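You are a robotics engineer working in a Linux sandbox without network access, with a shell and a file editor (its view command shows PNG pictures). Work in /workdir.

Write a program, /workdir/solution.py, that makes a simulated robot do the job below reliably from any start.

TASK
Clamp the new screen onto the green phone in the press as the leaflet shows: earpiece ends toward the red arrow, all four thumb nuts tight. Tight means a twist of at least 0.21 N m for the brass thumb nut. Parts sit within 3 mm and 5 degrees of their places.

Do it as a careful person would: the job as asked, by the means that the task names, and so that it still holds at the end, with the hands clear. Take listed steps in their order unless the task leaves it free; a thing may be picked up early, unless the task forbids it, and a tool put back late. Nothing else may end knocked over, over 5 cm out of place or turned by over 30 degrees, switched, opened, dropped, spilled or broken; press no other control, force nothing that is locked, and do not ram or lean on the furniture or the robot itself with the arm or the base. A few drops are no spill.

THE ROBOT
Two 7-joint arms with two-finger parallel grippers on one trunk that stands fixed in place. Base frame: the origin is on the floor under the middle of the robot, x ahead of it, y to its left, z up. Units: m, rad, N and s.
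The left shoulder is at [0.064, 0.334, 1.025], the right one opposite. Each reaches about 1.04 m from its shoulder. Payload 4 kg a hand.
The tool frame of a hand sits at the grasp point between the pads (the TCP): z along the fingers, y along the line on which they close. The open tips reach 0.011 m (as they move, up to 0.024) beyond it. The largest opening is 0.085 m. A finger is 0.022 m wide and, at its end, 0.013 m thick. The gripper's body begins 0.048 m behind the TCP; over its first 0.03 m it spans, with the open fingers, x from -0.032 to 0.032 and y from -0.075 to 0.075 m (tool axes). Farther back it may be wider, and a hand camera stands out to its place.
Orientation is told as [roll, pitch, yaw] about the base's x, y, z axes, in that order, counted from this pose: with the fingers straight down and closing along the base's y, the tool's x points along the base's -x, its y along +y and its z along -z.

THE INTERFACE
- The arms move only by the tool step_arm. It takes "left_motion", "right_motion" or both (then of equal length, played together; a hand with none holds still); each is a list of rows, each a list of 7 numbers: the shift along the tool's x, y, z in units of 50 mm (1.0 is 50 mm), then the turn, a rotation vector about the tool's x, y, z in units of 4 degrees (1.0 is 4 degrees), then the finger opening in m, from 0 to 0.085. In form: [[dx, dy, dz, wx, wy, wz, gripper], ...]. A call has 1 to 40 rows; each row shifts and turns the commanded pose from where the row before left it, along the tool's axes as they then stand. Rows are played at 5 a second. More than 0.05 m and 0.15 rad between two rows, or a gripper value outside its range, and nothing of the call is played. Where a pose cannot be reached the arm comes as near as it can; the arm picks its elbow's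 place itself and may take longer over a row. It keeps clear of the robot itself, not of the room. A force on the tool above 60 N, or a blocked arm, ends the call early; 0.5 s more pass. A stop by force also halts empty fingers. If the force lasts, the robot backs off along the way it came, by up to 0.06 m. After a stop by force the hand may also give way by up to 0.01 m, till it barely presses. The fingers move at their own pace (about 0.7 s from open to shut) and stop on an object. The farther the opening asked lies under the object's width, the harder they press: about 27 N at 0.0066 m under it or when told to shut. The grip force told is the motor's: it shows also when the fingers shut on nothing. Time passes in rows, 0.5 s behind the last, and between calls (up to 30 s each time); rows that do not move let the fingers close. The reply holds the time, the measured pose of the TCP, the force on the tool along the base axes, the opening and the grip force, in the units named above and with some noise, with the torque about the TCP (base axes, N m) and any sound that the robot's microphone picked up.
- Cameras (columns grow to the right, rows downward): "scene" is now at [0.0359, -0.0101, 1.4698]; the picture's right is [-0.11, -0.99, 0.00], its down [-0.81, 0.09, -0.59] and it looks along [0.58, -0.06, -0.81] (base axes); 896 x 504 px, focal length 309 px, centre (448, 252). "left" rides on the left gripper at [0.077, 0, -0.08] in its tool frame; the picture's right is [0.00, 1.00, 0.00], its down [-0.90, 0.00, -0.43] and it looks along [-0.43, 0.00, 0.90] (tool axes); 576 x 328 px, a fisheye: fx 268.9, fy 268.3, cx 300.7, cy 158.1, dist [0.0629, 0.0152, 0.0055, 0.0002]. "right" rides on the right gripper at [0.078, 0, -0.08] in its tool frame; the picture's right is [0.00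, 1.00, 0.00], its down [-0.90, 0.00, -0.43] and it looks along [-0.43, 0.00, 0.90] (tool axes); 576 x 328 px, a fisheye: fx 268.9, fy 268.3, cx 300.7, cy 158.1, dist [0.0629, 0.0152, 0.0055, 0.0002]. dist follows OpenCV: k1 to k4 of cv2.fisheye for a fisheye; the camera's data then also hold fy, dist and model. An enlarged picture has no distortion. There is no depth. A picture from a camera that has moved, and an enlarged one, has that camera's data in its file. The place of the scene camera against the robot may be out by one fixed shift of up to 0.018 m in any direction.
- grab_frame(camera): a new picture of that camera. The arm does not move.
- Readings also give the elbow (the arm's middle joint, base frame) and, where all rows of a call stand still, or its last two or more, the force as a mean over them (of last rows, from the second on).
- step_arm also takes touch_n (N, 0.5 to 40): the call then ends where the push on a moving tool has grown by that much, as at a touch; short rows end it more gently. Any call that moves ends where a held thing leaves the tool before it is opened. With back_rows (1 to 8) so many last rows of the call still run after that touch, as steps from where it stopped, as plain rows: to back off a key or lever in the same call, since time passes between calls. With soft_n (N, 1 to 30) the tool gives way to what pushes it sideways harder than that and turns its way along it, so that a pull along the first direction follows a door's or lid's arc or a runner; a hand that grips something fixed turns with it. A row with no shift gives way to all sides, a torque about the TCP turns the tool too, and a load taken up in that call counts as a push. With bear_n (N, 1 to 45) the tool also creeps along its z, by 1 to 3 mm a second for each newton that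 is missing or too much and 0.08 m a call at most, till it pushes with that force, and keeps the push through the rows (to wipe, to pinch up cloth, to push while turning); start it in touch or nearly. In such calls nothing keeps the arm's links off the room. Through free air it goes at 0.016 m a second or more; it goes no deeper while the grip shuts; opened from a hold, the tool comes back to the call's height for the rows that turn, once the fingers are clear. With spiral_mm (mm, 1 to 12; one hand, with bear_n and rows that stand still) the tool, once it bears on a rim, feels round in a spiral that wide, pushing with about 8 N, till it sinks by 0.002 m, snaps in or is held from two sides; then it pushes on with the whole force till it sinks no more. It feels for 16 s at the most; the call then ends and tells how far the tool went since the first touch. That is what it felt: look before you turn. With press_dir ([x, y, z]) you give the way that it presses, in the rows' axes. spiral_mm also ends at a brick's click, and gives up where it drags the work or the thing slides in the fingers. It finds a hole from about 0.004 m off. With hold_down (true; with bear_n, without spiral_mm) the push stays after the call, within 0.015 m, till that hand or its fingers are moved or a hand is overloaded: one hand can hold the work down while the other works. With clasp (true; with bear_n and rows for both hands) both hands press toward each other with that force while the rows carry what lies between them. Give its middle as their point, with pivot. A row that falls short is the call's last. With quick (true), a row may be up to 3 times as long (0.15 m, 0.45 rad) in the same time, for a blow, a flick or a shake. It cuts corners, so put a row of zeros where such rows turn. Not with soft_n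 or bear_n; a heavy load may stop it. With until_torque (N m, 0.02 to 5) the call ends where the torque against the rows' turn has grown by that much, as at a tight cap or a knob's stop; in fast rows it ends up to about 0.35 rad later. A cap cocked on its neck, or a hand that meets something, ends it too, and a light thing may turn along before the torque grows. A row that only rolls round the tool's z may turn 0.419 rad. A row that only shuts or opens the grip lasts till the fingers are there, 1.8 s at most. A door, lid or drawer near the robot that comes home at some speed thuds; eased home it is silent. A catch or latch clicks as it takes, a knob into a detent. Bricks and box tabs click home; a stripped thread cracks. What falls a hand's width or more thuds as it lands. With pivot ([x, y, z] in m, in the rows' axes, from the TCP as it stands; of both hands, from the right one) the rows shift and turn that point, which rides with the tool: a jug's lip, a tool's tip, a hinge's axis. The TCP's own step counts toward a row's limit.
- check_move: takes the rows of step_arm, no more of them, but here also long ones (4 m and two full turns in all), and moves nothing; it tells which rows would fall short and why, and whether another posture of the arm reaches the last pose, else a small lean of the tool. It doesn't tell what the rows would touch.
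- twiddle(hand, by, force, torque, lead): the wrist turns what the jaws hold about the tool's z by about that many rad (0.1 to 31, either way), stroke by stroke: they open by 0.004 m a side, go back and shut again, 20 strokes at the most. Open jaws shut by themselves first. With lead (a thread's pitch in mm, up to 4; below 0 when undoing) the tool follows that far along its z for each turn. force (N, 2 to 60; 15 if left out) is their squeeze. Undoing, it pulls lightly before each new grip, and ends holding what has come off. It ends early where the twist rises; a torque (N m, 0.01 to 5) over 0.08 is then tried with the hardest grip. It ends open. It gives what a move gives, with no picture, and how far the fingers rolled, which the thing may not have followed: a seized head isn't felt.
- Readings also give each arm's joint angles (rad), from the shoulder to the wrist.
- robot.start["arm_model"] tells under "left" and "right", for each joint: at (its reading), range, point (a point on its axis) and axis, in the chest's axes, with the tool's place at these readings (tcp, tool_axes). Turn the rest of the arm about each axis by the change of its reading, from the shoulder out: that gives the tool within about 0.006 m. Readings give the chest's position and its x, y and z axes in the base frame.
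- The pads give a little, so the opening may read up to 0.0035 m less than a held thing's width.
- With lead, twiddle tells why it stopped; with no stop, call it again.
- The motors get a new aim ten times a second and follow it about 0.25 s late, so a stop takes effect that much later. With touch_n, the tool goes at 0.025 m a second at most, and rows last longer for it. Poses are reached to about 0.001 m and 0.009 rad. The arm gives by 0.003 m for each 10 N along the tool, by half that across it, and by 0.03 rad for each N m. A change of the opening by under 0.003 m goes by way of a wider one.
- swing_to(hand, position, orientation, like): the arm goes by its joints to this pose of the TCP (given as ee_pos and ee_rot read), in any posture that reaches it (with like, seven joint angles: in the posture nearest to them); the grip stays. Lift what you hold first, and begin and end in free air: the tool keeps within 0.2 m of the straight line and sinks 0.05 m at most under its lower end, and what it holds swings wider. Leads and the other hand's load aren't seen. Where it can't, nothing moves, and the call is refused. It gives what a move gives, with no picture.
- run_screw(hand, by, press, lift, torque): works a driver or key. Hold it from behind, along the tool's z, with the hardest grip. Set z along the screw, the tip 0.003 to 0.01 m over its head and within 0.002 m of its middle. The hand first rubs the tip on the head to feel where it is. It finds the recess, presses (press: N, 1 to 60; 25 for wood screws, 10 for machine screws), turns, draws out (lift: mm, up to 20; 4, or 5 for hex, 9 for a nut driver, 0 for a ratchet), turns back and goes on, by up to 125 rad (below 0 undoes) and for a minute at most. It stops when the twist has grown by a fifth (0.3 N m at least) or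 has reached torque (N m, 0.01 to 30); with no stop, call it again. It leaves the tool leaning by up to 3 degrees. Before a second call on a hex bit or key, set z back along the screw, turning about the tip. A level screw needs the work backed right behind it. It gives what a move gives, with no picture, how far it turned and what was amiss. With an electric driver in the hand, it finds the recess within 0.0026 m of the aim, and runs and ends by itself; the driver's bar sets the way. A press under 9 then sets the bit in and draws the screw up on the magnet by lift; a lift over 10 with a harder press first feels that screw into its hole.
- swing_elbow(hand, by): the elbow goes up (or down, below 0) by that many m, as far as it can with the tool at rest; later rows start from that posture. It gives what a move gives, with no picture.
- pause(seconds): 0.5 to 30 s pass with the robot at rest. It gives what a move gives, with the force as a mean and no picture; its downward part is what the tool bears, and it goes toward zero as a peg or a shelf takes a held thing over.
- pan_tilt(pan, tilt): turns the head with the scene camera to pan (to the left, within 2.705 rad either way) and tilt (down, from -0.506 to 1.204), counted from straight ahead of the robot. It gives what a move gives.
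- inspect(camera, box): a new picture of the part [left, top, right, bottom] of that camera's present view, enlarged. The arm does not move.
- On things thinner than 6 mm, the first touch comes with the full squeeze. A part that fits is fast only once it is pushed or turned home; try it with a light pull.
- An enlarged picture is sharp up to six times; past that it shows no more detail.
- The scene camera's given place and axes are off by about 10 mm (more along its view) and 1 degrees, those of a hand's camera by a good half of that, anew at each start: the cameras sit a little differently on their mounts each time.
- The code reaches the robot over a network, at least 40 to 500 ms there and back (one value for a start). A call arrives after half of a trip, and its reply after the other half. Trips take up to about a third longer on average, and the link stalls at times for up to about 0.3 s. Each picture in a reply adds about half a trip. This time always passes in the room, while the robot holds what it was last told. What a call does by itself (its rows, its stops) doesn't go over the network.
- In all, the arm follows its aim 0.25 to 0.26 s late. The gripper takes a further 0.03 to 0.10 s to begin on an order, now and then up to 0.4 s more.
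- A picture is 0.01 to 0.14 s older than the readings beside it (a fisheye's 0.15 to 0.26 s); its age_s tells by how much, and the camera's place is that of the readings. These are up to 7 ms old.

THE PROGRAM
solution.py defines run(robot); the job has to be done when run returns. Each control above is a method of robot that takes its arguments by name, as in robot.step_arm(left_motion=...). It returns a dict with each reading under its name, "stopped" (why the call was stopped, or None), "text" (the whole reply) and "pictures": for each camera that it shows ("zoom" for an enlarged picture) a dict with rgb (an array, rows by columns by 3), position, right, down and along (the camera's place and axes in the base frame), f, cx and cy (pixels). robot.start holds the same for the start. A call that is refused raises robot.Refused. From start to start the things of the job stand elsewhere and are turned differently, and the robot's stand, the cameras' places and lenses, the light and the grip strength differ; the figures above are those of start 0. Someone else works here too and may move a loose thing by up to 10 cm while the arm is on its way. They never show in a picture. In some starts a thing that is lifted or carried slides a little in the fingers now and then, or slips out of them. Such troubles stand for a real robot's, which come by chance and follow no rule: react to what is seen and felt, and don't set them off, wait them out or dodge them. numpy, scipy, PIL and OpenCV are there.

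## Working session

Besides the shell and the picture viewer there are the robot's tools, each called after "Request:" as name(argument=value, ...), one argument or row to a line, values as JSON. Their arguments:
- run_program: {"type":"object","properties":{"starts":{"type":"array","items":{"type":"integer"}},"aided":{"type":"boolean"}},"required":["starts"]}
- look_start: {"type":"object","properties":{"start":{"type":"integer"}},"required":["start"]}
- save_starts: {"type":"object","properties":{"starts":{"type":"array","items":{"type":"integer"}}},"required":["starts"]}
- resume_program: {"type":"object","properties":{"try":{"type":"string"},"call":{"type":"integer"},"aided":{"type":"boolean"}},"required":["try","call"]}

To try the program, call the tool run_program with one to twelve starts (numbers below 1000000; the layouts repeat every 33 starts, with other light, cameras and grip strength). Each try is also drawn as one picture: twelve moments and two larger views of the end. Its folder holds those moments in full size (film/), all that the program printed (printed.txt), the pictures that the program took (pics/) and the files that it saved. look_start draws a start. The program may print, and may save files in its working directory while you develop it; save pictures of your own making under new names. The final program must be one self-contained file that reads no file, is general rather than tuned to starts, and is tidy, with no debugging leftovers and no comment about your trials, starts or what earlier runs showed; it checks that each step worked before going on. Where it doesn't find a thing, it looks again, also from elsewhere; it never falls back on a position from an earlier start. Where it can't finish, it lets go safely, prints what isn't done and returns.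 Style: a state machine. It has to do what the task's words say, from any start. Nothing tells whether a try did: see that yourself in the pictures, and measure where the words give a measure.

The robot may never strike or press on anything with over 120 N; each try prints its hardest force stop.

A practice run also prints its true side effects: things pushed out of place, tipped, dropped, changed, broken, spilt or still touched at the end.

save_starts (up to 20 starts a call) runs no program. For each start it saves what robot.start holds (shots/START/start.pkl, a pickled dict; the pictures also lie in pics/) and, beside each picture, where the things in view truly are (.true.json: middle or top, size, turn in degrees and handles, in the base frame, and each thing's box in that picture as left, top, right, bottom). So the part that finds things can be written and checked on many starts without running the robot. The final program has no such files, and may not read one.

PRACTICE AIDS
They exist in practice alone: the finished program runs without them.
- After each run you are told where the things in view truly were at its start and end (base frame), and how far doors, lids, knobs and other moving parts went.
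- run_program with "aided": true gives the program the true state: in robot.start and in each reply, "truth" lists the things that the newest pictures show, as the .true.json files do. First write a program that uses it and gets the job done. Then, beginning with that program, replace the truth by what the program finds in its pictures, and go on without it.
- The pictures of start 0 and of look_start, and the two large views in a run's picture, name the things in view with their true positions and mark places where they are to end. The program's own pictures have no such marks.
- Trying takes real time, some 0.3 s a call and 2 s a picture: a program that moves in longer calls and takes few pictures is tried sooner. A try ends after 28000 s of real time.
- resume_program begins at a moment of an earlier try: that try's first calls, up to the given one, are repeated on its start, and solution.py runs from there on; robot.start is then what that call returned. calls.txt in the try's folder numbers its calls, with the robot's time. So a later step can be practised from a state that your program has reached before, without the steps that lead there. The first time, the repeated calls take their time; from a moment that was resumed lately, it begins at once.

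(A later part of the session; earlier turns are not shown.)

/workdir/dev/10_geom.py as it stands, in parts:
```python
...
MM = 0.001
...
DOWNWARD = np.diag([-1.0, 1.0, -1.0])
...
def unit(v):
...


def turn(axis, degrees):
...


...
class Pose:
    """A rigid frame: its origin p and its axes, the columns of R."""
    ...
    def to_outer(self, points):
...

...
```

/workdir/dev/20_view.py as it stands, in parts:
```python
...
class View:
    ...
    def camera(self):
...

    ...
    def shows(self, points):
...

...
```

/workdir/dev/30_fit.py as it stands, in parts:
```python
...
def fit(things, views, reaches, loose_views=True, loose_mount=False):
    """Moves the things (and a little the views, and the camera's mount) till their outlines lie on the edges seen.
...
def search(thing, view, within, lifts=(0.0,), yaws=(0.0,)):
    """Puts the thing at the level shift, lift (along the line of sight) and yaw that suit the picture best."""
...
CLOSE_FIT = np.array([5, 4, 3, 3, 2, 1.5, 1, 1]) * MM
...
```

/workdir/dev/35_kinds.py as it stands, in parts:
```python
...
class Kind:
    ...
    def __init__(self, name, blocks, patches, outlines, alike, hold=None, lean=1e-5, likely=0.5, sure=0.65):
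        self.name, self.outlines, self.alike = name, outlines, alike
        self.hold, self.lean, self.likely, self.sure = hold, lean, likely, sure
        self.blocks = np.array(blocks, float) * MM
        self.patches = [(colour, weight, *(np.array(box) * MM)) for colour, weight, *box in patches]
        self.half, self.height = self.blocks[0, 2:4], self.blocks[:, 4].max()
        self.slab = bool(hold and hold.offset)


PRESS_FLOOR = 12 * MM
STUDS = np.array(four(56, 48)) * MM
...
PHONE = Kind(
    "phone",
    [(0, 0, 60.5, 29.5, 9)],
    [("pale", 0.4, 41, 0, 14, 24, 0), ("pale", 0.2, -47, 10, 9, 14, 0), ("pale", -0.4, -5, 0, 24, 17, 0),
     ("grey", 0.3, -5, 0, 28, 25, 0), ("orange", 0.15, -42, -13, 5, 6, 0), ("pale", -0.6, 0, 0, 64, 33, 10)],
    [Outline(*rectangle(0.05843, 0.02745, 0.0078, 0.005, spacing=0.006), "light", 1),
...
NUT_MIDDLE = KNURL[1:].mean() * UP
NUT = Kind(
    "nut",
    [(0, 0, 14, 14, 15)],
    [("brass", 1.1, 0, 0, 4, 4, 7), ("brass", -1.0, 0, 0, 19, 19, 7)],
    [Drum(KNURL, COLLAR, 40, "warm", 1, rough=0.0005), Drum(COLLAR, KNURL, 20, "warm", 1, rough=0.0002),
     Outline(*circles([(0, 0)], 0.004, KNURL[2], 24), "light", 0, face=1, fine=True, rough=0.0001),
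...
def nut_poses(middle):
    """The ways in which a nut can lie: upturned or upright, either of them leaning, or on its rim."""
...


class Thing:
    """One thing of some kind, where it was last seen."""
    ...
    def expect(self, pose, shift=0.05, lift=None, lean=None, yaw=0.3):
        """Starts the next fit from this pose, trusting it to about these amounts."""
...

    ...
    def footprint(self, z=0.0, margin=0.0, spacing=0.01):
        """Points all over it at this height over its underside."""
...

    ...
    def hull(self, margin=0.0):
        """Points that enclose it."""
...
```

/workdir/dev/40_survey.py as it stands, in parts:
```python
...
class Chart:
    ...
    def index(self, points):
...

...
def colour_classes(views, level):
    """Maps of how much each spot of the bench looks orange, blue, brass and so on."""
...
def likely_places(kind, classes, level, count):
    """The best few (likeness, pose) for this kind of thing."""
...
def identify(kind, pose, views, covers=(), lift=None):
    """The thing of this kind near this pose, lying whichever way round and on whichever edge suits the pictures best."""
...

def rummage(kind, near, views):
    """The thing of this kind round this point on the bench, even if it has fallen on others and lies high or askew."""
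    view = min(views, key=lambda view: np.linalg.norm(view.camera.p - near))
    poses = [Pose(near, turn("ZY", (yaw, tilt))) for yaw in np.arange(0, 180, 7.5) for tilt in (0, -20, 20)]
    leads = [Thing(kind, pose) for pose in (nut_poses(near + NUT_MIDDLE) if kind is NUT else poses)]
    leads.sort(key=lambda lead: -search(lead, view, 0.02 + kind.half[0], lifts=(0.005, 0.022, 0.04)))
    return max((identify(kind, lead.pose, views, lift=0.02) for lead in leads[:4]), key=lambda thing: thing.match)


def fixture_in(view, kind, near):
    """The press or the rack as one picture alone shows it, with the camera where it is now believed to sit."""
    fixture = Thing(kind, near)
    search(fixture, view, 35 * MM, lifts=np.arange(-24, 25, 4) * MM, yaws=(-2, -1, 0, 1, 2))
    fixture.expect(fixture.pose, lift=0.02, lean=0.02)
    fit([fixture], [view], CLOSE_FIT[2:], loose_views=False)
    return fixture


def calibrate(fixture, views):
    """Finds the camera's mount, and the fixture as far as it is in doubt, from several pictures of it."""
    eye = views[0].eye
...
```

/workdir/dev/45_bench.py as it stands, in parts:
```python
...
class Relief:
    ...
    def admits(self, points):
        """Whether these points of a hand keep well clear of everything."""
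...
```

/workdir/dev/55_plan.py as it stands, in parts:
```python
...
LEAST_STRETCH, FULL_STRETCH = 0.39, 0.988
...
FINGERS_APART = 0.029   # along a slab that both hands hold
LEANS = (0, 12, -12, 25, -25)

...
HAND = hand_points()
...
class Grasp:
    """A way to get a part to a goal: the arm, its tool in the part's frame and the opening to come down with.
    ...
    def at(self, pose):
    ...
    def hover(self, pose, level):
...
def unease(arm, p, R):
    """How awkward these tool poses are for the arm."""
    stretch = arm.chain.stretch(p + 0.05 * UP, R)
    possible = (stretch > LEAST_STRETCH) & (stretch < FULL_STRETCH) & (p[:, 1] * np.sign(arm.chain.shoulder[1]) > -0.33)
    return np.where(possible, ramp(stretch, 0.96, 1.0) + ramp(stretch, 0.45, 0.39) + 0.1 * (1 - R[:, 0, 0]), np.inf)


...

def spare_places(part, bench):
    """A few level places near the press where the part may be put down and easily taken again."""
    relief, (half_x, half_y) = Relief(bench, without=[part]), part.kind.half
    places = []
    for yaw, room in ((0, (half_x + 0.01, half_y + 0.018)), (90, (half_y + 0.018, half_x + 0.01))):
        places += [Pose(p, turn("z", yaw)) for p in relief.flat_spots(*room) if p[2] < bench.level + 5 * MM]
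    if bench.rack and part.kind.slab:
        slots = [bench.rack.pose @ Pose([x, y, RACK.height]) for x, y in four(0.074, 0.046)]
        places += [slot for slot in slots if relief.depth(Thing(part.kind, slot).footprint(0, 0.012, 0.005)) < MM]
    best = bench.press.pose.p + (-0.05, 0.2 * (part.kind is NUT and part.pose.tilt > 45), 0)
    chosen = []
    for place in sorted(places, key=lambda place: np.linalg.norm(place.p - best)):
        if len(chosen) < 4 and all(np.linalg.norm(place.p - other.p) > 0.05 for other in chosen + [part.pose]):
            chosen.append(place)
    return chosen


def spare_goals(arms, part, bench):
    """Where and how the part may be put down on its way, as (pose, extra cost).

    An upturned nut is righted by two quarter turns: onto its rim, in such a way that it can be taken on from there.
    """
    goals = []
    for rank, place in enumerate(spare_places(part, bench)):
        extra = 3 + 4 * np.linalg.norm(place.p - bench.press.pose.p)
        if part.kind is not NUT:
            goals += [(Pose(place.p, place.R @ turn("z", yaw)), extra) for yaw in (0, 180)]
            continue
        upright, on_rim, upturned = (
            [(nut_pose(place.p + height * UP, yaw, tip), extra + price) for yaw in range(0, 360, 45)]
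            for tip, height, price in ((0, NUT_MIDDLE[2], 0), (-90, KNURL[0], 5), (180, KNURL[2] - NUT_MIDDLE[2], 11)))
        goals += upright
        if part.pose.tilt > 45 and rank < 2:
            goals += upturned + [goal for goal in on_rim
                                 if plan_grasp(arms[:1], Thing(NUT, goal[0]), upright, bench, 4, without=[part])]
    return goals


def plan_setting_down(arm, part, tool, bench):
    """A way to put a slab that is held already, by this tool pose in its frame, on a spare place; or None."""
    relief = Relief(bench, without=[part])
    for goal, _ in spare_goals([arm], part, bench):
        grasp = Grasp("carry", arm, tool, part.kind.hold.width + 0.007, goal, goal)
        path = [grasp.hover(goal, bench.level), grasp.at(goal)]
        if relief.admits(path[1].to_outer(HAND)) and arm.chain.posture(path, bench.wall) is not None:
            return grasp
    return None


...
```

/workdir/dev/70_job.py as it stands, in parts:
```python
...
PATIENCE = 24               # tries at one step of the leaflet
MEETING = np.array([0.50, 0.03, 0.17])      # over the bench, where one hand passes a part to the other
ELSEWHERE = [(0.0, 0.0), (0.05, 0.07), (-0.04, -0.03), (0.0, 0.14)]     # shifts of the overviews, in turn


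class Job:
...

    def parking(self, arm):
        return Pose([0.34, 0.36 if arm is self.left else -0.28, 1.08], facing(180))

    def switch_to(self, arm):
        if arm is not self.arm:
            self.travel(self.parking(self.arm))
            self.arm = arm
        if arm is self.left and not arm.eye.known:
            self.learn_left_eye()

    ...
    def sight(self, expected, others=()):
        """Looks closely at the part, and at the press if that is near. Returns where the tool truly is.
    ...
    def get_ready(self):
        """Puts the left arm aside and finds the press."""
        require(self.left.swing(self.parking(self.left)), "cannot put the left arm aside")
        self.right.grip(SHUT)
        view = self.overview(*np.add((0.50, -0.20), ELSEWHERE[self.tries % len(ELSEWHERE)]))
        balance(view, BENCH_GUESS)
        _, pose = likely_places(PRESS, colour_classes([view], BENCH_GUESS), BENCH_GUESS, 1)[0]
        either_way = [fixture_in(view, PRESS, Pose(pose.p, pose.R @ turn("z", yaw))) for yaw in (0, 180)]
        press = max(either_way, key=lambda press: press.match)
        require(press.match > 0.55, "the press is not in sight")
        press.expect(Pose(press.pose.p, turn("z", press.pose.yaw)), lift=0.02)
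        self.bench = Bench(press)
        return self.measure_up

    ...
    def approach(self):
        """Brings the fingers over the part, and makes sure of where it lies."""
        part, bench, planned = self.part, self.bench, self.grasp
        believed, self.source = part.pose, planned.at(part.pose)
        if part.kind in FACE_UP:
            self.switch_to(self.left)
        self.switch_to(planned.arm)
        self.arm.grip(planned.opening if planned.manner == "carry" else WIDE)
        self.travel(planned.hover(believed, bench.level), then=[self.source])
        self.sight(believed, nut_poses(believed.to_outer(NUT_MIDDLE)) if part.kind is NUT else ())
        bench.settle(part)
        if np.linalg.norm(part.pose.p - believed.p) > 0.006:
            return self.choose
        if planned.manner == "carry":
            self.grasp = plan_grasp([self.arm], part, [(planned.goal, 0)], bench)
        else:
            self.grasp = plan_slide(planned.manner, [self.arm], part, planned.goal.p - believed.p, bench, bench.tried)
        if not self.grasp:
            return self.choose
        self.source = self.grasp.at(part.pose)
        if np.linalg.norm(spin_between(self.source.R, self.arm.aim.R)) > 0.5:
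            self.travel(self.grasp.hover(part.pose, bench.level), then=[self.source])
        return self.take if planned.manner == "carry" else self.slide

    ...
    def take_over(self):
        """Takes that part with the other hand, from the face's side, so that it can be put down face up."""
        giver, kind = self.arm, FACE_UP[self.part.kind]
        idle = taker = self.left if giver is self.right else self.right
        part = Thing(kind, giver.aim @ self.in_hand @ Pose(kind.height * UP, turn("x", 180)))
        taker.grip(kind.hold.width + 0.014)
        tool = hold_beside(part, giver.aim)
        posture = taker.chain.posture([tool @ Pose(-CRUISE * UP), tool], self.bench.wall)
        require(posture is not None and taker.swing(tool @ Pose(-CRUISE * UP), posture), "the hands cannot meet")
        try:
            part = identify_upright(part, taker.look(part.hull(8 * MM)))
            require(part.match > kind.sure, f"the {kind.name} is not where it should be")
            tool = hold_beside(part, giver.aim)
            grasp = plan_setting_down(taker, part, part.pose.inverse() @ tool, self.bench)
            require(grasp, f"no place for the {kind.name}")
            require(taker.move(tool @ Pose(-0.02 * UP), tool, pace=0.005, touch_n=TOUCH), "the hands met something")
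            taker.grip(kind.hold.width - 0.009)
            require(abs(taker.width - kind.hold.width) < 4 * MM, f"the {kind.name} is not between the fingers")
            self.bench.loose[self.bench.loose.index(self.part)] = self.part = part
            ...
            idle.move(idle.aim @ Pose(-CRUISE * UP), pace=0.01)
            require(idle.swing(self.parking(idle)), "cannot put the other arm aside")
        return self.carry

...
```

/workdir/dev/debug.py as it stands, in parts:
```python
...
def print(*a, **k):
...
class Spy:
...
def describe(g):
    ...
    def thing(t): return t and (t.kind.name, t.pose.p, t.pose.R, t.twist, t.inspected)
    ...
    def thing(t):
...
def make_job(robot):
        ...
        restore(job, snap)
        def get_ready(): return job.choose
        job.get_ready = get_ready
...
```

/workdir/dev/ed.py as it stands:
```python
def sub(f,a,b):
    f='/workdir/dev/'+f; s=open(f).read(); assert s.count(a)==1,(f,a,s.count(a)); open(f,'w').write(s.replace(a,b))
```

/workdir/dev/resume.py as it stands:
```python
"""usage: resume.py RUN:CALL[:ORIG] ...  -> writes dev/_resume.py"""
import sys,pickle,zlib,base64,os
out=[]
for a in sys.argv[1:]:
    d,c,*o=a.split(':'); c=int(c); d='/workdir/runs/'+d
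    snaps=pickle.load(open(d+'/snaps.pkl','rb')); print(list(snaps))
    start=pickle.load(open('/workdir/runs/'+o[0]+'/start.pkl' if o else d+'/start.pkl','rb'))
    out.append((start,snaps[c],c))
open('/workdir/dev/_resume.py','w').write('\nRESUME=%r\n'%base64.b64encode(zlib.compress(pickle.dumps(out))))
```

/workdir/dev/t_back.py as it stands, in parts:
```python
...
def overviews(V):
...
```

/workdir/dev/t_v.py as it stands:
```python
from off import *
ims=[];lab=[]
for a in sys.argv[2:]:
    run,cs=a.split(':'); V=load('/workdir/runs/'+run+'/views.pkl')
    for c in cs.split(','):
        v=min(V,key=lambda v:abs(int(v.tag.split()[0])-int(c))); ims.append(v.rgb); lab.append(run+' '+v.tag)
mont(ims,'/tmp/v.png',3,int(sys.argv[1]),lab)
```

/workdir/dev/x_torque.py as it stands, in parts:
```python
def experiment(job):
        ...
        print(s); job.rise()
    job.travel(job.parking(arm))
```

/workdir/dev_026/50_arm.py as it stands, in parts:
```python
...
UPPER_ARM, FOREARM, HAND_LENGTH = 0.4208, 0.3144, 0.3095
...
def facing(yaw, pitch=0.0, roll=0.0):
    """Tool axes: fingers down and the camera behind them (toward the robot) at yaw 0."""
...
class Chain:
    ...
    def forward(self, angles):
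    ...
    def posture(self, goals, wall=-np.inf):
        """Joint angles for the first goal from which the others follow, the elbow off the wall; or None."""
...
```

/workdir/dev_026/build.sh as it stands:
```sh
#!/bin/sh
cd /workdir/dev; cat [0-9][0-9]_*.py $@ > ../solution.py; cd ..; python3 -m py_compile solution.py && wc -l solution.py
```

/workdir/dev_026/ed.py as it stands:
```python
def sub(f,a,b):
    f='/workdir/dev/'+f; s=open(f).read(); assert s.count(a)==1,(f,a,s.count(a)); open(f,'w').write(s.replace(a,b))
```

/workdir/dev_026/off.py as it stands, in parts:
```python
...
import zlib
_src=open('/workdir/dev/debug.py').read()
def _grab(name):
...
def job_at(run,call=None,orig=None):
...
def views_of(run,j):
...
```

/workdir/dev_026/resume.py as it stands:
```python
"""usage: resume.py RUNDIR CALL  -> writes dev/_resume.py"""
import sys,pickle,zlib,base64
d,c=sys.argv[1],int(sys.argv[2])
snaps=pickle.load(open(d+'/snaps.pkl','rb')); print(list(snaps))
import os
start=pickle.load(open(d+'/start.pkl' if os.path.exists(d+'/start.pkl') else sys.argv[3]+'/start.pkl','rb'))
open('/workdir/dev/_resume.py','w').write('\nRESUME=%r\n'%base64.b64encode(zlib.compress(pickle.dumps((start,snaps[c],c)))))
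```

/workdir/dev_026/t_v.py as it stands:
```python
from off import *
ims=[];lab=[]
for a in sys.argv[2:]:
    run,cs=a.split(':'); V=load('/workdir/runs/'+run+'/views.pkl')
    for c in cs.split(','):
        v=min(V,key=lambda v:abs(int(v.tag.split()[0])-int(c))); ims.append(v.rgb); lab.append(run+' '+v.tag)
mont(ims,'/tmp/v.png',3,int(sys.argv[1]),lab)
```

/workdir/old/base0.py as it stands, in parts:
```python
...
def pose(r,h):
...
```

```bash
cd /workdir/dev; cat > /tmp/e5.py <<'E'
import sys; sys.path.insert(0,'/workdir/dev')
from ed import sub
J='70_job.py'; P='55_plan.py'
sub(P,'''def spare_places(part, bench):
    """A few level places near the press where the part may be put down and easily taken again."""''','''def spare_places(part, bench, best, count):
    """Level places, the nearest to `best` first, where the part may be put down and easily taken again."""''')
sub(P,'''    best = bench.press.pose.p + (-0.05, 0.2 * (part.kind is NUT and part.pose.tilt > 45), 0)
''','')
sub(P,'len(chosen) < 4','len(chosen) < count')
sub(P,'''    goals = []
    for rank, place in enumerate(spare_places(part, bench)):
''','''    goals, best = [], bench.press.pose.p + (-0.05, 0.2 * (part.kind is NUT and part.pose.tilt > 45), 0)
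    for rank, place in enumerate(spare_places(part, bench, best, 4)):
''')
sub(P,'''    for goal, _ in spare_goals([arm], part, bench):
        grasp = Grasp("carry", arm, tool, part.kind.hold.width + 0.007, goal, goal)
        path = [grasp.hover(goal, bench.level), grasp.at(goal)]
        if relief.admits(path[1].to_outer(HAND)) and arm.chain.posture(path, bench.wall) is not None:
            return grasp
    return None
''','''    for place in spare_places(part, bench, np.r_[MEETING[:2], bench.level], 20):
        for yaw in (0, 180):
            goal = Pose(place.p, place.R @ turn("z", yaw))
            grasp, end = Grasp("carry", arm, tool, part.kind.hold.width + 0.007, goal, goal), goal @ tool
            if (unease(arm, end.p[None], end.R[None])[0] < 0.8 and relief.admits(end.to_outer(HAND))
                    and arm.chain.posture([grasp.hover(goal, bench.level), end], bench.wall) is not None):
                return grasp
    return None
''')
sub(J,'''MEETING = np.array([0.50, 0.03, 0.17])      # over the bench, where one hand passes a part to the other
''','')
sub(P,'''LEANS = (''','''MEETING = np.array([0.50, 0.03, 0.17])      # over the bench, where one hand passes a part to the other
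PARKING = {"left": Pose([0.34, 0.36, 1.08], DOWNWARD @ turn("z", 180)),
           "right": Pose([0.20, -0.33, 1.12], DOWNWARD @ turn("z", 180))}
LEANS = (''')
s=open('/workdir/dev/'+J).read()
s=s.replace('''    def parking(self, arm):
        return Pose([0.34, 0.36 if arm is self.left else -0.28, 1.08], facing(180))

''','').replace('self.parking(self.arm)','PARKING[self.arm.name]').replace('self.parking(self.left)','PARKING["left"]').replace('self.parking(idle)','PARKING[idle.name]')
open('/workdir/dev/'+J,'w').write(s)
sub(P,'DOWNWARD @ turn("z", 180)),\n','facing(180)),\n'); sub(P,'DOWNWARD @ turn("z", 180))}','facing(180))}')
sub(P,'''facing(180)),
           "right"''','''facing(180)), "right"''')
sub('debug.py','def get_ready(): return job.choose',"def get_ready(): return job.survey if 'SURVEY_FIRST' in globals() else job.choose")
sub('x_torque.py','job.parking(arm)','PARKING[arm.name]')
E
python3 /tmp/e5.py; cat > t_meet.py <<'E'
from off import *
for run in ('032_start4','032_start1','031_start3','031_start2'):
    j=job_at(run); b=j.bench
    q=j.right.chain.posture([PARKING['right']],b.wall); print(run,b.wall,q,j.right.chain.forward(q)[1][3])
    part=[p for p in b.loose if p.kind is PHONE][0]
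    for arm in (j.left,j.right):
        print('  ',describe(plan_setting_down(arm,part,Pose([0.029,0,0.02],facing(0)),b)))
E
python3 t_meet.py; grep -n "parking" *.py | head
```

```text
032_start4 -0.5400000000000056 [-0.01 -0.43  0.    1.93  0.    1.64  0.01] [-0.11 -0.33  1.41]Traceback (most recent call last):
  File "/workdir/dev/t_meet.py", line 5, in <module>
    part=[p for p in b.loose if p.kind is PHONE][0]
         ~~~~~~~~~~~~~~~~~~~~~~~~~~~~~~~~~~~~~~~^^^
IndexError: list index out of range
```

```bash
cd /workdir/dev; cat > /tmp/e6.py <<'E'
import sys; sys.path.insert(0,'/workdir/dev')
from ed import sub
P='55_plan.py'
sub(P,'[0.20, -0.33, 1.12]','[0.25, -0.35, 1.14]')
sub(P,'''    possible = (stretch > LEAST_STRETCH) & (stretch < FULL_STRETCH) & (p[:, 1] * np.sign(arm.chain.shoulder[1]) > -0.33)
''','''    other_hand = PARKING["left" if arm.name == "right" else "right"].p
    possible = ((stretch > LEAST_STRETCH) & (stretch < FULL_STRETCH) & (np.abs(p[:, 1] - arm.chain.shoulder[1]) < 0.66)
                & (np.linalg.norm((p - HAND_LENGTH * R[:, :, 2] - other_hand)[:, :2], axis=1) > 0.21))
''')
E
python3 /tmp/e6.py; sed -i 's/job_at(run); b/job_at(run,70 if run=="031_start3" else None); b/; s/p.kind is PHONE\]/p.kind.slab]/' t_meet.py; python3 t_meet.py; python3 resume.py 032_start1:105 032_start4:123 031_start3:70
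```

```text
032_start4 -0.5400000000000056 [-0.11 -0.3   0.    1.8   0.    1.64  0.11] [-0.06 -0.32  1.43]
   carry l c0.0 y-0 p0 r0.0 x29,0 z0.7 o66 goal [410.85  11.34 750.93]
   carry r c0.0 y-0 p0 r0.0 x29,0 z0.7 o66 goal [410.85  11.34 750.93]
032_start1 -0.49000000000000665 [-0.11 -0.3   0.    1.8  -0.    1.64  0.11] [-0.06 -0.32  1.43]
   carry l c0.0 y-0 p0 r0.0 x29,0 z0.7 o66 goal [665.   155.   739.94]
   carry r c0.0 y-0 p0 r0.0 x29,0 z0.7 o66 goal [ 725.   -150.    739.94]
031_start3 -0.5400000000000056 [-0.11 -0.3   0.    1.79 -0.    1.64  0.11] [-0.06 -0.32  1.43]
   carry l c0.0 y-0 p0 r0.0 x29,0 z0.0 o63 goal [550.   105.   739.98]
   carry r c0.0 y-0 p0 r0.0 x29,0 z0.0 o63 goal [550.   105.   739.98]
031_start2 -0.5400000000000056 [-0.11 -0.3   0.    1.8   0.    1.64  0.11] [-0.06 -0.32  1.43]
   carry l c0.0 y-0 p0 r0.0 x29,0 z0.7 o66 goal [525.   105.   739.98]
   carry r c0.0 y-0 p0 r0.0 x29,0 z0.7 o66 goal [525.   105.   739.98]
[105]
[123]
[33, 52, 70, 77, 84, 91, 98, 105, 112, 119, 126, 133, 140]
```

```bash
cd /workdir/dev; cat > t_ends.py <<'E'
from off import *
from t_back import overviews
for d in sorted(glob.glob('/workdir/runs/0[23]*_start*')):
    a=os.path.basename(d)
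    if a[:3] not in sys.argv[1:]: continue
    try: j=job_at(a); V=views_of(a,j); vs=[v for v in V if v.tag.split()[0] in ('7','9','11')]
    except Exception as e: continue
    if len(vs)<3: continue
    s=a
    for t in j.bench.loose:
        if t.kind.alike==360:
            ms=[]
            vv=[v for v in vs if v.shows(t.footprint()).mean()>0.7]
            for yaw in (0,180):
                u=Thing(t.kind,Pose(t.pose.p,t.pose.R@turn('z',yaw))); fit([u],vv,np.array([8,8,6,6,4,4,3,3,2,2])*MM,loose_views=False); ms.append(u.match)
            s+=' %s %.2f/%.2f'%(t.kind.name,*ms)
            cv=[v for v in V if v.tag.endswith(t.kind.name)]
            if cv:
                ms=[]
                for yaw in (0,180):
                    u=Thing(t.kind,t.pose); u.expect(Pose(t.pose.p,t.pose.R@turn('z',yaw)),shift=0.005,lift=0.003,lean=0.05); fit([u],cv[:1],CLOSE_FIT,loose_views=False); ms.append(u.match)
                s+=' (%.2f/%.2f)'%tuple(ms)
    print(s)
E
python3 t_ends.py 027 031
```

```text
027_start0 phone 0.99/0.57 (0.98/0.54) screen 1.00/0.78 (1.00/0.67)
027_start10 phone 1.00/0.57 (1.00/0.57) screen 1.00/0.75 (1.00/0.60)
027_start12 phone 1.00/0.58 (1.00/0.58) screen 1.00/0.76 (1.00/0.53)
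027_start14 phone 0.98/0.58 (1.00/0.58) screen 1.00/0.77 (1.00/0.58)
027_start17 phone 1.00/0.58 (1.00/0.58) screen 1.00/0.81 (1.00/0.61)
027_start18 phone 1.00/0.58 (1.00/0.58) screen 1.00/0.81 (1.00/0.69)
027_start19 phone 1.00/0.59 (1.00/0.58) screen 1.00/0.77 (1.00/0.55)
027_start3 phone 1.00/0.58 (1.00/0.58) screen 1.00/0.77 (1.00/0.56)
031_start1 phone 1.00/0.58 (1.00/0.58) screen 1.00/0.77 (1.00/0.59)
031_start11 phone 1.00/0.58 (1.00/0.58) screen 1.00/0.77 (1.00/0.54)
031_start14 phone 0.98/0.58 (1.00/0.58) screen 1.00/0.77 (1.00/0.60)
031_start2 phone 1.00/0.59 (1.00/0.58) screen 1.00/0.77 (1.00/0.58)
031_start3 phone 1.00/0.58 (1.00/0.58) screen 1.00/0.77
031_start4 phone 1.00/0.58 (1.00/0.58) screen 1.00/0.77 (1.00/0.59)
031_start5 phone 1.00/0.58 (0.99/0.58) screen 1.00/0.76 (1.00/0.59)
031_start6 phone 0.97/0.58 (1.00/0.58) screen 1.00/0.77 (1.00/0.56)
```

```bash
cd /workdir/dev; python3 - <<'E'
from ed import sub
sub('70_job.py','''        self.sight(believed, nut_poses(believed.to_outer(NUT_MIDDLE)) if part.kind is NUT else ())
''','''        end_for_end = Pose(believed.p, believed.R @ turn("z", 180))
        self.sight(believed, nut_poses(believed.to_outer(NUT_MIDDLE)) if part.kind is NUT else [end_for_end])
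''')
E
printf '\nSTOP_AT = 3\nSURVEY_FIRST = 1\n' > _stop.py; ./build.sh debug.py _stop.py _resume.py
```

```text
2110 solution.py
```

Request:
resume_program(
  try="032_start1",
  call=105,
  aided=true,
)

```text
start 1: the program ran to its end; ended at 663 s after 127 calls; force stops 0; side effects: none; picture: runs/033_start1/film.png
truly, at the start (base frame, m): orange rubber pad middle [0.522, -0.012, 0.753], turned 103.0 degrees; screenless green phone middle [0.46, -0.205, 0.753], turned 152.0 degrees; white-edged new screen middle [0.74, -0.121, 0.743], turned 2.0 degrees; orange rubber pad middle [0.787, 0.11, 0.744], turned -98.0 degrees; clear press plate middle [0.683, -0.313, 0.757], turned -104.0 degrees; brass thumb nut middle [0.508, -0.309, 0.747], turned -21.0 degrees; brass thumb nut middle [0.55, -0.414, 0.747], turned 58.0 degrees; brass thumb nut middle [0.564, -0.269, 0.747], turned 90.0 degrees; brass thumb nut middle [0.634, -0.432, 0.747], turned -11.0 degrees; flip phone middle [0.5, 0.245, 0.748], turned -86.0 degrees; travel charger middle [0.619, 0.244, 0.748], turned -96.0 degrees; earphones middle [0.715, 0.245, 0.748], turned -87.0 degrees; mailer right inner wall middle [0.545, 0.358, 0.741], turned to 0.0 degrees (shut 90.0, open 0.0); mailer right wall top middle [0.545, 0.39, 0.741], turned to 0.0 degrees (shut 90.0, open 0.0)
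truly, at the end (base frame, m): orange rubber pad middle [0.58, -0.165, 0.754], turned 90.0 degrees; screenless green phone middle [0.58, -0.165, 0.761], turned -90.0 degrees; white-edged new screen middle [0.58, -0.165, 0.765], turned -90.0 degrees; orange rubber pad middle [0.787, 0.11, 0.744], turned -98.0 degrees; clear press plate middle [0.683, -0.313, 0.757], turned -104.0 degrees; brass thumb nut middle [0.508, -0.309, 0.747], turned -21.0 degrees; brass thumb nut middle [0.55, -0.414, 0.747], turned 58.0 degrees; brass thumb nut middle [0.564, -0.269, 0.747], turned 90.0 degrees; brass thumb nut middle [0.634, -0.432, 0.747], turned -11.0 degrees; mailer right front ear middle [0.461, 0.43, 0.741], turned to -0.0 degrees (shut 90.0, open 0.0); flip phone middle [0.5, 0.245, 0.748], turned -86.0 degrees; mailer right inner wall middle [0.545, 0.358, 0.741], turned to 0.0 degrees (shut 90.0, open 0.0); mailer right wall top middle [0.545, 0.39, 0.741], turned to 0.0 degrees (shut 90.0, open 0.0); mailer right outer wall middle [0.545, 0.422, 0.741], turned to -0.0 degrees (shut 90.0, open 0.0); mailer front wall middle [0.46, 0.545, 0.741], turned to 0.0 degrees (shut 90.0, open 0.0); mailer middle [0.545, 0.545, 0.741], turned -90.0 degrees
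truly, parts that move: mailer right inner wall turns from 90 (shut) to 0 (open) degrees: 0 at the start, 0 to 0 on the way, 0 at the end; mailer right wall top turns from 90 (shut) to 0 (open) degrees: 0 at the start, 0 to 0 on the way, 0 at the end; mailer right front ear turns from 90 (shut) to 0 (open) degrees: -0 at the start, -0 to -0 on the way, -0 at the end; mailer right outer wall turns from 90 (shut) to 0 (open) degrees: -0 at the start, -0 to -0 on the way, -0 at the end; mailer front wall turns from 90 (shut) to 0 (open) degrees: 0 at the start, 0 to 0 on the way, 0 at the end; mailer right back ear turns from 90 (shut) to 0 (open) degrees: 0 at the start, 0 to 0 on the way, 0 at the end
@232 Not done: a pad is not in place, a plate is not in place, a nut is not in place, a nut is not in place, a nut
```

```bash
cd /workdir/dev; ./L 033_start1 100 240 170 | grep -v sight_load
```

```text
[113 371s] survey pad pad pho scr pla nut nut nut nut
[113 371s] choose pad carry r c0.0 y180 p0 r0.0 x0,0 z-1.5 o66 goal [580.36 -164.79 751.94]
[116 394s] approach m1.00 [523. -11.7 753.56] tilt 0.1 | true [522. -12. 753.] tilt 0 yaw 103.0 carry r c0.0 y180 p0 r0.0 x0,0 z-1.5 o66 goal [580.36 -164.79 751.94]
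[121 405s] take width 59.2 force 34
[132] check off [-0.14 0.35 -0.07 -0.32 -0.2 0.05] m0.94 [580.21 -164.43 754.37] tilt 0.4 | true [580. -165. 754.] tilt 0 yaw 90.0
[132 422s] choose phone that lies face down carry r c3.7 y180 p6 r0.0 x0,0 z2.6 o66 goal [511.41 -30.71 751.03]
[137 436s] approach m1.00 [531.92 155.41 745.02] tilt 0.8 | true [532. 155. 744.] tilt 180 yaw 90.0 carry r c0.0 y180 p0 r0.0 x0,0 z1.5 o66 goal [511.41 -30.71 751.03]
[142 447s] take width 58.8 force 29
[153 481s] take_over m1.00 [500.15 47.72 909.66] tilt 89.2 | true [500. 47. 910.] tilt 89 yaw -87.0 width 58.9 carry l c0.0 y180 p0 r0.0 x29,0 z1.5 o66 goal [511.41 -30.7
[162] check off [-67.88 133.54 -5.92 -0.1 -0.19 0.15] m0.95 [512.47 -31.25 755.52] tilt 0.2 | true [512. -31. 755.] tilt 0 yaw -90.0
[162 503s] choose phone carry r c0.0 y180 p0 r0.0 x0,0 z1.5 o66 goal [580.36 -164.79 756.94]
[166 513s] approach m1.00 [513.46 -30.98 755.65] tilt 0.1 | true [512. -31. 755.] tilt 0 yaw -90.0 carry r c0.0 y180 p0 r0.0 x0,0 z1.5 o66 goal [580.36 -164.79 756.94]
[171 523s] take width 58.9 force 28
[182] check off [0.06 0.02 -0.09 -0. -0.13 0.07] m1.00 [580.42 -164.78 761.35] tilt 0.1 | true [580. -165. 761.] tilt 0 yaw -90.0
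[182 540s] choose screen that lies face down carry r c3.7 y180 p6 r0.0 x0,0 z-0.9 o63 goal [511.41 -30.71 751.03]
[187 553s] approach m1.00 [659.86 61.67 752.69] tilt 0.1 | true [659. 61. 752.] tilt 180 yaw 90.0 carry r c0.1 y180 p6 r0.0 x0,0 z-0.9 o63 goal [511.41 -30.71 751.03]
[192 564s] take width 55.7 force 28
[203 599s] take_over m0.95 [501.25 47.7 910.32] tilt 90.2 | true [501. 47. 910.] tilt 90 yaw -86.0 width 55.6 carry l c0.0 y180 p0 r0.0 x-29,0 z-2.0 o63 goal [511.49 61.2
[212] check off [-68.66 225.95 -13.46 -0.04 0.02 -0.03] m0.99 [511.76 61.17 752.08] tilt 0.0 | true [512. 61. 752.] tilt 0 yaw -90.0
[212 621s] choose screen carry r c0.0 y180 p0 r0.0 x0,0 z-2.0 o63 goal [580.43 -164.78 763.94]
[216 631s] approach m1.00 [513.15 61.23 752.66] tilt 0.0 | true [512. 61. 752.] tilt 0 yaw -90.0 carry r c0.0 y180 p0 r0.0 x0,0 z-2.0 o63 goal [580.43 -164.78 763.94]
[221 642s] take width 55.6 force 34
[230] check off [0.14 0.24 -0.2 0.06 0. 0.18] m1.00 [580.57 -164.54 765.34] tilt 0.1 | true [580. -165. 765.] tilt 0 yaw -90.0
Not done: a pad is not in place, a plate is not in place, a nut is not in place, a nut is not in place, a nut is not in place, a nut is not in place
```

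Request:
resume_program(
  try="032_start4",
  call=123,
  aided=true,
)

```text
start 4: the program ran to its end; ended at 657 s after 113 calls; force stops 0; side effects: none; picture: runs/034_start4/film.png
truly, at the start (base frame, m): orange rubber pad middle [0.4, 0.091, 0.744], turned 106.0 degrees; screenless green phone middle [0.385, -0.034, 0.754], turned 110.0 degrees; white-edged new screen middle [0.559, -0.081, 0.752], turned -90.0 degrees; orange rubber pad middle [0.535, 0.018, 0.751], turned -174.0 degrees; clear press plate middle [0.553, -0.361, 0.757], turned -96.0 degrees; brass thumb nut middle [0.595, -0.241, 0.747], turned 140.0 degrees; brass thumb nut middle [0.652, -0.486, 0.747], turned -26.0 degrees; brass thumb nut middle [0.439, -0.394, 0.747], turned 110.0 degrees; brass thumb nut middle [0.446, -0.302, 0.747], turned 4.0 degrees; flip phone middle [0.4, 0.195, 0.748], turned -86.0 degrees; travel charger middle [0.519, 0.194, 0.748], turned -96.0 degrees; earphones middle [0.615, 0.195, 0.748], turned -87.0 degrees; mailer right inner wall middle [0.445, 0.309, 0.741], turned to 0.0 degrees (shut 90.0, open 0.0); mailer right wall top middle [0.445, 0.34, 0.741], turned to 0.0 degrees (shut 90.0, open 0.0)
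truly, at the end (base frame, m): orange rubber pad middle [0.401, 0.091, 0.744], turned 106.0 degrees; screenless green phone middle [0.48, -0.214, 0.761], turned -90.0 degrees; white-edged new screen middle [0.48, -0.215, 0.765], turned -90.0 degrees; orange rubber pad middle [0.48, -0.214, 0.754], turned -90.0 degrees; clear press plate middle [0.553, -0.361, 0.757], turned -96.0 degrees; brass thumb nut middle [0.595, -0.241, 0.747], turned 140.0 degrees; brass thumb nut middle [0.652, -0.486, 0.747], turned -26.0 degrees; brass thumb nut middle [0.439, -0.394, 0.747], turned 110.0 degrees; brass thumb nut middle [0.446, -0.302, 0.747], turned 4.0 degrees; mailer right front ear middle [0.361, 0.38, 0.741], turned to -0.0 degrees (shut 90.0, open 0.0); mailer right outer wall middle [0.445, 0.373, 0.741], turned to -0.0 degrees (shut 90.0, open 0.0); mailer right wall top middle [0.445, 0.34, 0.741], turned to 0.0 degrees (shut 90.0, open 0.0); mailer right inner wall middle [0.445, 0.309, 0.741], turned to 0.0 degrees (shut 90.0, open 0.0); mailer front wall middle [0.36, 0.495, 0.741], turned to 0.0 degrees (shut 90.0, open 0.0); flip phone middle [0.4, 0.195, 0.748], turned -86.0 degrees; mailer middle [0.445, 0.495, 0.741], turned -90.0 degrees
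truly, parts that move: mailer right inner wall turns from 90 (shut) to 0 (open) degrees: 0 at the start, 0 to 0 on the way, 0 at the end; mailer right wall top turns from 90 (shut) to 0 (open) degrees: 0 at the start, 0 to 0 on the way, 0 at the end; mailer right front ear turns from 90 (shut) to 0 (open) degrees: -0 at the start, -0 to -0 on the way, -0 at the end; mailer right outer wall turns from 90 (shut) to 0 (open) degrees: -0 at the start, -0 to -0 on the way, -0 at the end; mailer front wall turns from 90 (shut) to 0 (open) degrees: 0 at the start, 0 to 0 on the way, 0 at the end; mailer right back ear turns from 90 (shut) to 0 (open) degrees: 0 at the start, 0 to 0 on the way, 0 at the end
@181 choose: no way to take the screen that lies face down
@236 Not done: a pad is not in place, a plate is not in place, a nut is not in place, a nut is not in place, a nut
```

Request:
resume_program(
  try="031_start3",
  call=70,
  aided=true,
)

```text
start 3: the program ran to its end; ended at 584 s after 86 calls; force stops 0; side effects: none; picture: runs/035_start3/film.png
truly, at the start (base frame, m): orange rubber pad middle [0.449, 0.048, 0.752], turned 44.0 degrees; screenless green phone middle [0.461, -0.081, 0.755], turned -90.0 degrees; white-edged new screen middle [0.677, -0.135, 0.748], turned -167.0 degrees; orange rubber pad middle [0.618, 0.036, 0.751], turned 39.0 degrees; clear press plate middle [0.636, -0.442, 0.757], turned -177.0 degrees; brass thumb nut middle [0.494, -0.434, 0.747], turned 119.0 degrees; brass thumb nut middle [0.384, -0.161, 0.747], turned 91.0 degrees; brass thumb nut middle [0.4, -0.243, 0.747], turned -9.0 degrees; brass thumb nut middle [0.503, -0.517, 0.747], turned -69.0 degrees; flip phone middle [0.45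, 0.195, 0.748], turned -86.0 degrees
truly, at the end (base frame, m): orange rubber pad middle [0.449, 0.048, 0.752], turned 44.0 degrees; screenless green phone middle [0.507, -0.147, 0.767], turned -94.0 degrees; white-edged new screen middle [0.677, -0.135, 0.748], turned -167.0 degrees; orange rubber pad middle [0.53, -0.215, 0.754], turned 90.0 degrees; clear press plate middle [0.636, -0.442, 0.757], turned -177.0 degrees; brass thumb nut middle [0.494, -0.434, 0.747], turned 119.0 degrees; brass thumb nut middle [0.384, -0.161, 0.747], turned 91.0 degrees; brass thumb nut middle [0.4, -0.243, 0.747], turned -9.0 degrees; brass thumb nut middle [0.503, -0.517, 0.747], turned -69.0 degrees; mailer right front ear middle [0.411, 0.38, 0.741], turned to -0.0 degrees (shut 90.0, open 0.0); mailer front wall middle [0.41, 0.495, 0.741], turned to 0.0 degrees (shut 90.0, open 0.0); mailer right outer wall middle [0.495, 0.373, 0.741], turned to -0.0 degrees (shut 90.0, open 0.0); mailer right wall top middle [0.495, 0.34, 0.741], turned to 0.0 degrees (shut 90.0, open 0.0); mailer right inner wall middle [0.495, 0.309, 0.741], turned to 0.0 degrees (shut 90.0, open 0.0); flip phone middle [0.45, 0.195, 0.748], turned -86.0 degrees; mailer middle [0.495, 0.495, 0.741], turned -90.0 degrees
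truly, parts that move: mailer right front ear turns from 90 (shut) to 0 (open) degrees: -0 at the start, -0 to -0 on the way, -0 at the end; mailer front wall turns from 90 (shut) to 0 (open) degrees: 0 at the start, 0 to 0 on the way, 0 at the end; mailer right outer wall turns from 90 (shut) to 0 (open) degrees: -0 at the start, -0 to -0 on the way, -0 at the end; mailer right wall top turns from 90 (shut) to 0 (open) degrees: 0 at the start, 0 to 0 on the way, 0 at the end; mailer right inner wall turns from 90 (shut) to 0 (open) degrees: 0 at the start, 0 to 0 on the way, 0 at the end
@78 choose: the phone is not in sight
@85 choose: the phone is not in sight
@92 choose: the phone is not in sight
@99 choose: the phone is not in sight
@106 choose: the phone is not in sight
@113 choose: the phone is not in sight
@120 choose: the phone is not in sight
@127 choose: the phone is not in sight
@134 choose: the phone is not in sight
@141 choose: the phone is not in sight
@148 choose: the phone is not in sight
@155 choose: the phone is not in sight
@156 Not done: a phone is not in place, a screen is not in place, a pad is not in place, a plate is not in place, a
```

```bash
cd /workdir/dev; ./L 034_start4 120 240 150 | grep -v "sight_load\|take w" | head -30; python3 t_v.py 800 035_start3:76,78,83,90
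```

```text
[131 355s] survey pad pho scr pla nut nut nut nut LOST pad
[131 355s] choose pad carry r c2.6 y-0 p0 r-3.0 x-8,-0 z-0.8 o66 goal [479.89 -214.81 751.82]
[134 392s] approach m1.00 [535.78 17.98 751.18] tilt 11.6 | true [535. 18. 751.] tilt 12 yaw -174.0 carry r c3.2 y-0 p0 r-3.0 x-0,-0 z-0.6 o66 goal [4
[148] check off [-0.77 0.32 -0.14 0.06 -0.1 -0.05] m0.92 [479.12 -214.5 754.17] tilt 0.1 | true [480. -214. 754.] tilt 0 yaw -90.0
[148 418s] choose phone carry r c0.2 y180 p0 r0.0 x0,0 z1.5 o66 goal [479.89 -214.81 756.82]
[151 430s] approach m1.00 [385.07 -35.25 754.44] tilt 6.2 | true [386. -36. 754.] tilt 6 yaw 110.0 carry r c0.2 y180 p0 r0.0 x0,0 z1.5 o66 goal [479.8
[165] check off [0.32 0.41 -0.03 -0.05 0.05 0.12] m1.00 [480.21 -214.4 761.28] tilt 0.1 | true [480. -214. 761.] tilt 0 yaw -90.0
[165 459s] choose screen that lies face down drag r c0.0 y-0 p0 r0.0 x-0,0 z3.5 o4 goal [455.68 95.45 747.01]
[170 476s] approach m1.00 [439.9 96.02 745.04] tilt 1.8 | true [440. 96. 747.] tilt 178 yaw 180.0 drag r c0.0 y-0 p0 r0.0 x-0,0 z3.5 o4 goal [454.85 9
[174 487s] slide 
[181 498s] survey scr pla nut nut nut nut LOST pad
[181 498s] choose screen that lies face down NONE
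choose: no way to take the screen that lies face down
[188 538s] survey scr pad pla nut nut nut nut
[188 538s] choose screen that lies face down carry r c3.7 y180 p0 r0.0 x0,0 z-1.8 o63 goal [410.84 -80.66 750.93]
[193 567s] approach m1.00 [441.47 96.32 747.06] tilt 1.9 | true [441. 96. 747.] tilt 178 yaw -180.0 carry r c1.4 y180 p-12 r-3.0 x24,0 z-0.8 o63 goal 
[207 602s] take_over m0.97 [475.05 51.38 909.68] tilt 93.4 | true [475. 52. 909.] tilt 93 yaw 86.0 width 55.6 carry l c0.0 y180 p0 r0.0 x-6,-0 z-2.0 o
[216] check off [79.49 225.34 -13.73 0.01 -0.03 -0.29] m1.00 [559.69 10.93 751.68] tilt 0.0 | true [559. 11. 752.] tilt 0 yaw -90.0
[216 622s] choose screen carry r c0.0 y180 p0 r0.0 x0,0 z-2.0 o63 goal [480.21 -214.4 763.82]
[220 631s] approach m1.00 [558.8 10.94 752.57] tilt 0.1 | true [559. 11. 752.] tilt 0 yaw -90.0 carry r c0.0 y180 p0 r0.0 x0,0 z-2.0 o63 goal [480.21 
[234] check off [0.51 -0.17 -0.1 0.05 0.02 -0.01] m1.00 [480.71 -214.57 765.32] tilt 0.1 | true [480. -215. 765.] tilt 0 yaw -90.0
Not done: a pad is not in place, a plate is not in place, a nut is not in place, a nut is not in place, a nut is not in place, a nut is not in place
```

View /tmp/v.png

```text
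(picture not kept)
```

```bash
cd /workdir/dev; ls ../runs | tail -5; cat t_find.py; cat > /tmp/t.py <<'E'
from off import *
from t_back import overviews
j=job_at('035_start3'); b=j.bench
for vs in overviews(views_of('035_start3',j))[:4]:
    cl=colour_classes(vs,b.level)
    print([(round(l,2),(p.p[:2]*1e3).round()) for l,p in likely_places(PHONE,cl,b.level,5)])
E
cp /tmp/t.py t_tmp.py; python3 t_tmp.py; cd ../runs; grep -c "has left the fingers\|is not where it should\|held thing" 02[6-9]*/log.txt 03*/log.txt | grep -v ":0" | tr '\n' ' '; grep -h -B1 "has left the fingers" 02[6-9]*/log.txt 031*/log.txt | grep -v "^--" | cut -c1-110 | head -40
```

```text
032_start1
032_start4
033_start1
034_start4
035_start3
from t_scores import *
keep=len(sys.argv)>1 and sys.argv[1]=='-k'
for a in sys.argv[1+keep:]:
    run,*cs=a.split(':'); prev=[]
    for c,j,V in surveys(run):
        if cs and str(c) not in cs[0].split(','): continue
        b=j.bench; t0=time.time(); b.loose=prev if keep else []
        b.survey(V); prev=b.loose+b.lost
        want=LEAFLET_ORDER[len(b.stack):]
        print(run,c,'OK ' if len(b.loose)==len(want) else 'MISSING',' '.join('%s %d %s t%d'%(t.kind.name[:3],t.match*100,(t.pose.p*1e3).round().astype(int),t.pose.tilt) if t.kind is not NUT and (t.kind is want[0] or t.kind is PLATE) else t.kind.name[0] for t in b.loose),'%.1fs'%(time.time()-t0),flush=True)
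[(0.54, array([ 505., -160.])), (0.5, array([ 675., -138.])), (0.44, array([ 465., -183.])), (0.41, array([773., -83.])), (0.41, array([ 798., -300.]))]
[(0.54, array([ 503., -160.])), (0.5, array([ 675., -138.])), (0.45, array([ 465., -185.])), (0.42, array([770., -85.])), (0.4, array([ 585., -175.]))]
[(0.55, array([770., -83.])), (0.53, array([ 508., -158.])), (0.48, array([ 678., -138.])), (0.44, array([ 465., -185.])), (0.39, array([ 605., -178.]))]
[(0.63, array([ 505., -155.])), (0.5, array([ 678., -138.])), (0.47, array([ 465., -185.])), (0.46, array([ 795., -315.])), (0.43, array([773., -85.]))]
026_start0/log.txt:12 026_start11/log.txt:2 026_start18/log.txt:4 026_start6/log.txt:1 027_start0/log.txt:2 027_start10/log.txt:3 027_start17/log.txt:1 027_start18/log.txt:2 027_start19/log.txt:12 027_start3/log.txt:1 028_start12/log.txt:1 030_start19/log.txt:8 031_start11/log.txt:3 031_start3/log.txt:1 031_start6/log.txt:2 [248 630s] take width 47.1 force 0
take: the screen has left the fingers
[100 298s] sight_load m0.98/0.87 off [-0.8   0.25  2.89 -0.14 -0.27  0.2 ] slip [ 0.11  1.21  1.02 -3.95 -0.47
lower: the screen has left the fingers
[203 560s] take width 8.8 force 0
take: the plate has left the fingers
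[156 488s] sight_load m0.98/0.95 off [ 0.28 -0.23 44.44  0.07  0.02 -0.09] slip [ 0.16  0.02  0.62 -0.46 -0.07
lower: the screen has left the fingers
[61 179s] sight_load m0.99/0.96 off [-67.72 132.95  50.98  -0.21  -0.15   0.03] slip [-1.2   0.18  0.84  0.43 
lower: the phone has left the fingers
```

```bash
cd /workdir/dev; cat > /tmp/e7.py <<'E'
import sys; sys.path.insert(0,'/workdir/dev')
from ed import sub
S='40_survey.py'
s=open('/workdir/dev/'+S).read()
a=s.index('def rummage('); b=s.index('def fixture_in(')
s=s[:a]+'''def rummage(kind, near, views):
    """The thing of this kind round this point on the bench, even if it has fallen on others and lies high or askew."""
    def facing_view(pose):
        return max(views, key=lambda view: pose.R[:, 2] @ unit(view.camera.p - near) * kind.slab
                   - np.linalg.norm(view.camera.p - near))

    leans = [(0, 0), (22, 0), (-22, 0), (0, 25), (0, -25)] + [(0, 45), (0, -45), (0, 65), (0, -65)] * kind.slab
    groups = [[Pose(near, turn("ZYX", (yaw, *lean))) for yaw in np.arange(0, 180, 7.5)] for lean in leans]
    best = Thing(kind, Pose(near))
    for poses in [nut_poses(near + NUT_MIDDLE)] if kind is NUT else groups:
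        leads = [Thing(kind, pose) for pose in poses]
        leads.sort(key=lambda lead: -search(lead, facing_view(lead.pose), 0.02 + kind.half[0], lifts=(0.005, 0.022, 0.04)))
        found = [identify(kind, lead.pose, views, lift=0.02) for lead in leads[:4 if kind is NUT else 2]]
        best = max([best, *found], key=lambda thing: thing.match)
        if best.match > 0.88:
            break
    return best


'''+s[b:]
open('/workdir/dev/'+S,'w').write(s)
sub('35_kinds.py','''        self.slab = bool(hold and hold.offset)
''','''        self.slab = bool(hold and hold.offset)
        for outline in outlines * self.slab:
            outline.face = 1
''')
E
python3 /tmp/e7.py; cat > t_tmp.py <<'E'
from off import *
from t_back import overviews
import time
j=job_at('035_start3'); b=j.bench
for vs in overviews(views_of('035_start3',j))[:4]:
    t0=time.time(); t=rummage(PHONE,np.r_[0.505,-0.16,b.level],vs)
    print(round(t.match,2),t.matches,t.hull().mean(0)*1e3,Rotation.from_matrix(t.pose.R).as_euler('ZYX',degrees=True),round(time.time()-t0,1))
    t0=time.time(); t=rummage(PHONE,np.r_[0.53,-0.215,b.level],vs)
    print('  ',round(t.match,2),t.matches,t.hull().mean(0)*1e3,Rotation.from_matrix(t.pose.R).as_euler('ZYX',degrees=True),round(time.time()-t0,1))
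E
python3 t_tmp.py
```

```text
1.0 [1. 1. 0.] [ 507.12 -147.84  767.88] [ -4.63   0.38 -57.45] 9.3
   1.0 [1. 1. 0.] [ 507.12 -147.84  767.89] [ -4.64   0.4  -57.45] 9.3
1.0 [1. 1. 0.] [ 507.52 -147.14  767.88] [ -4.42   0.01 -57.42] 11.8
   1.0 [1. 1. 0.] [ 507.52 -147.14  767.86] [ -4.41   0.01 -57.36] 10.8
1.0 [1. 1. 0.] [ 506.92 -147.94  767.09] [ -4.74   0.55 -57.14] 9.8
   1.0 [1. 1. 0.] [ 506.85 -147.81  767.44] [ -4.72   0.56 -57.41] 9.6
1.0 [1. 1. 1.] [ 507.06 -147.5   766.2 ] [ -4.56   0.49 -57.3 ] 8.5
   1.0 [1. 1. 1.] [ 507.04 -147.55  766.12] [ -4.58   0.55 -57.37] 10.7
```

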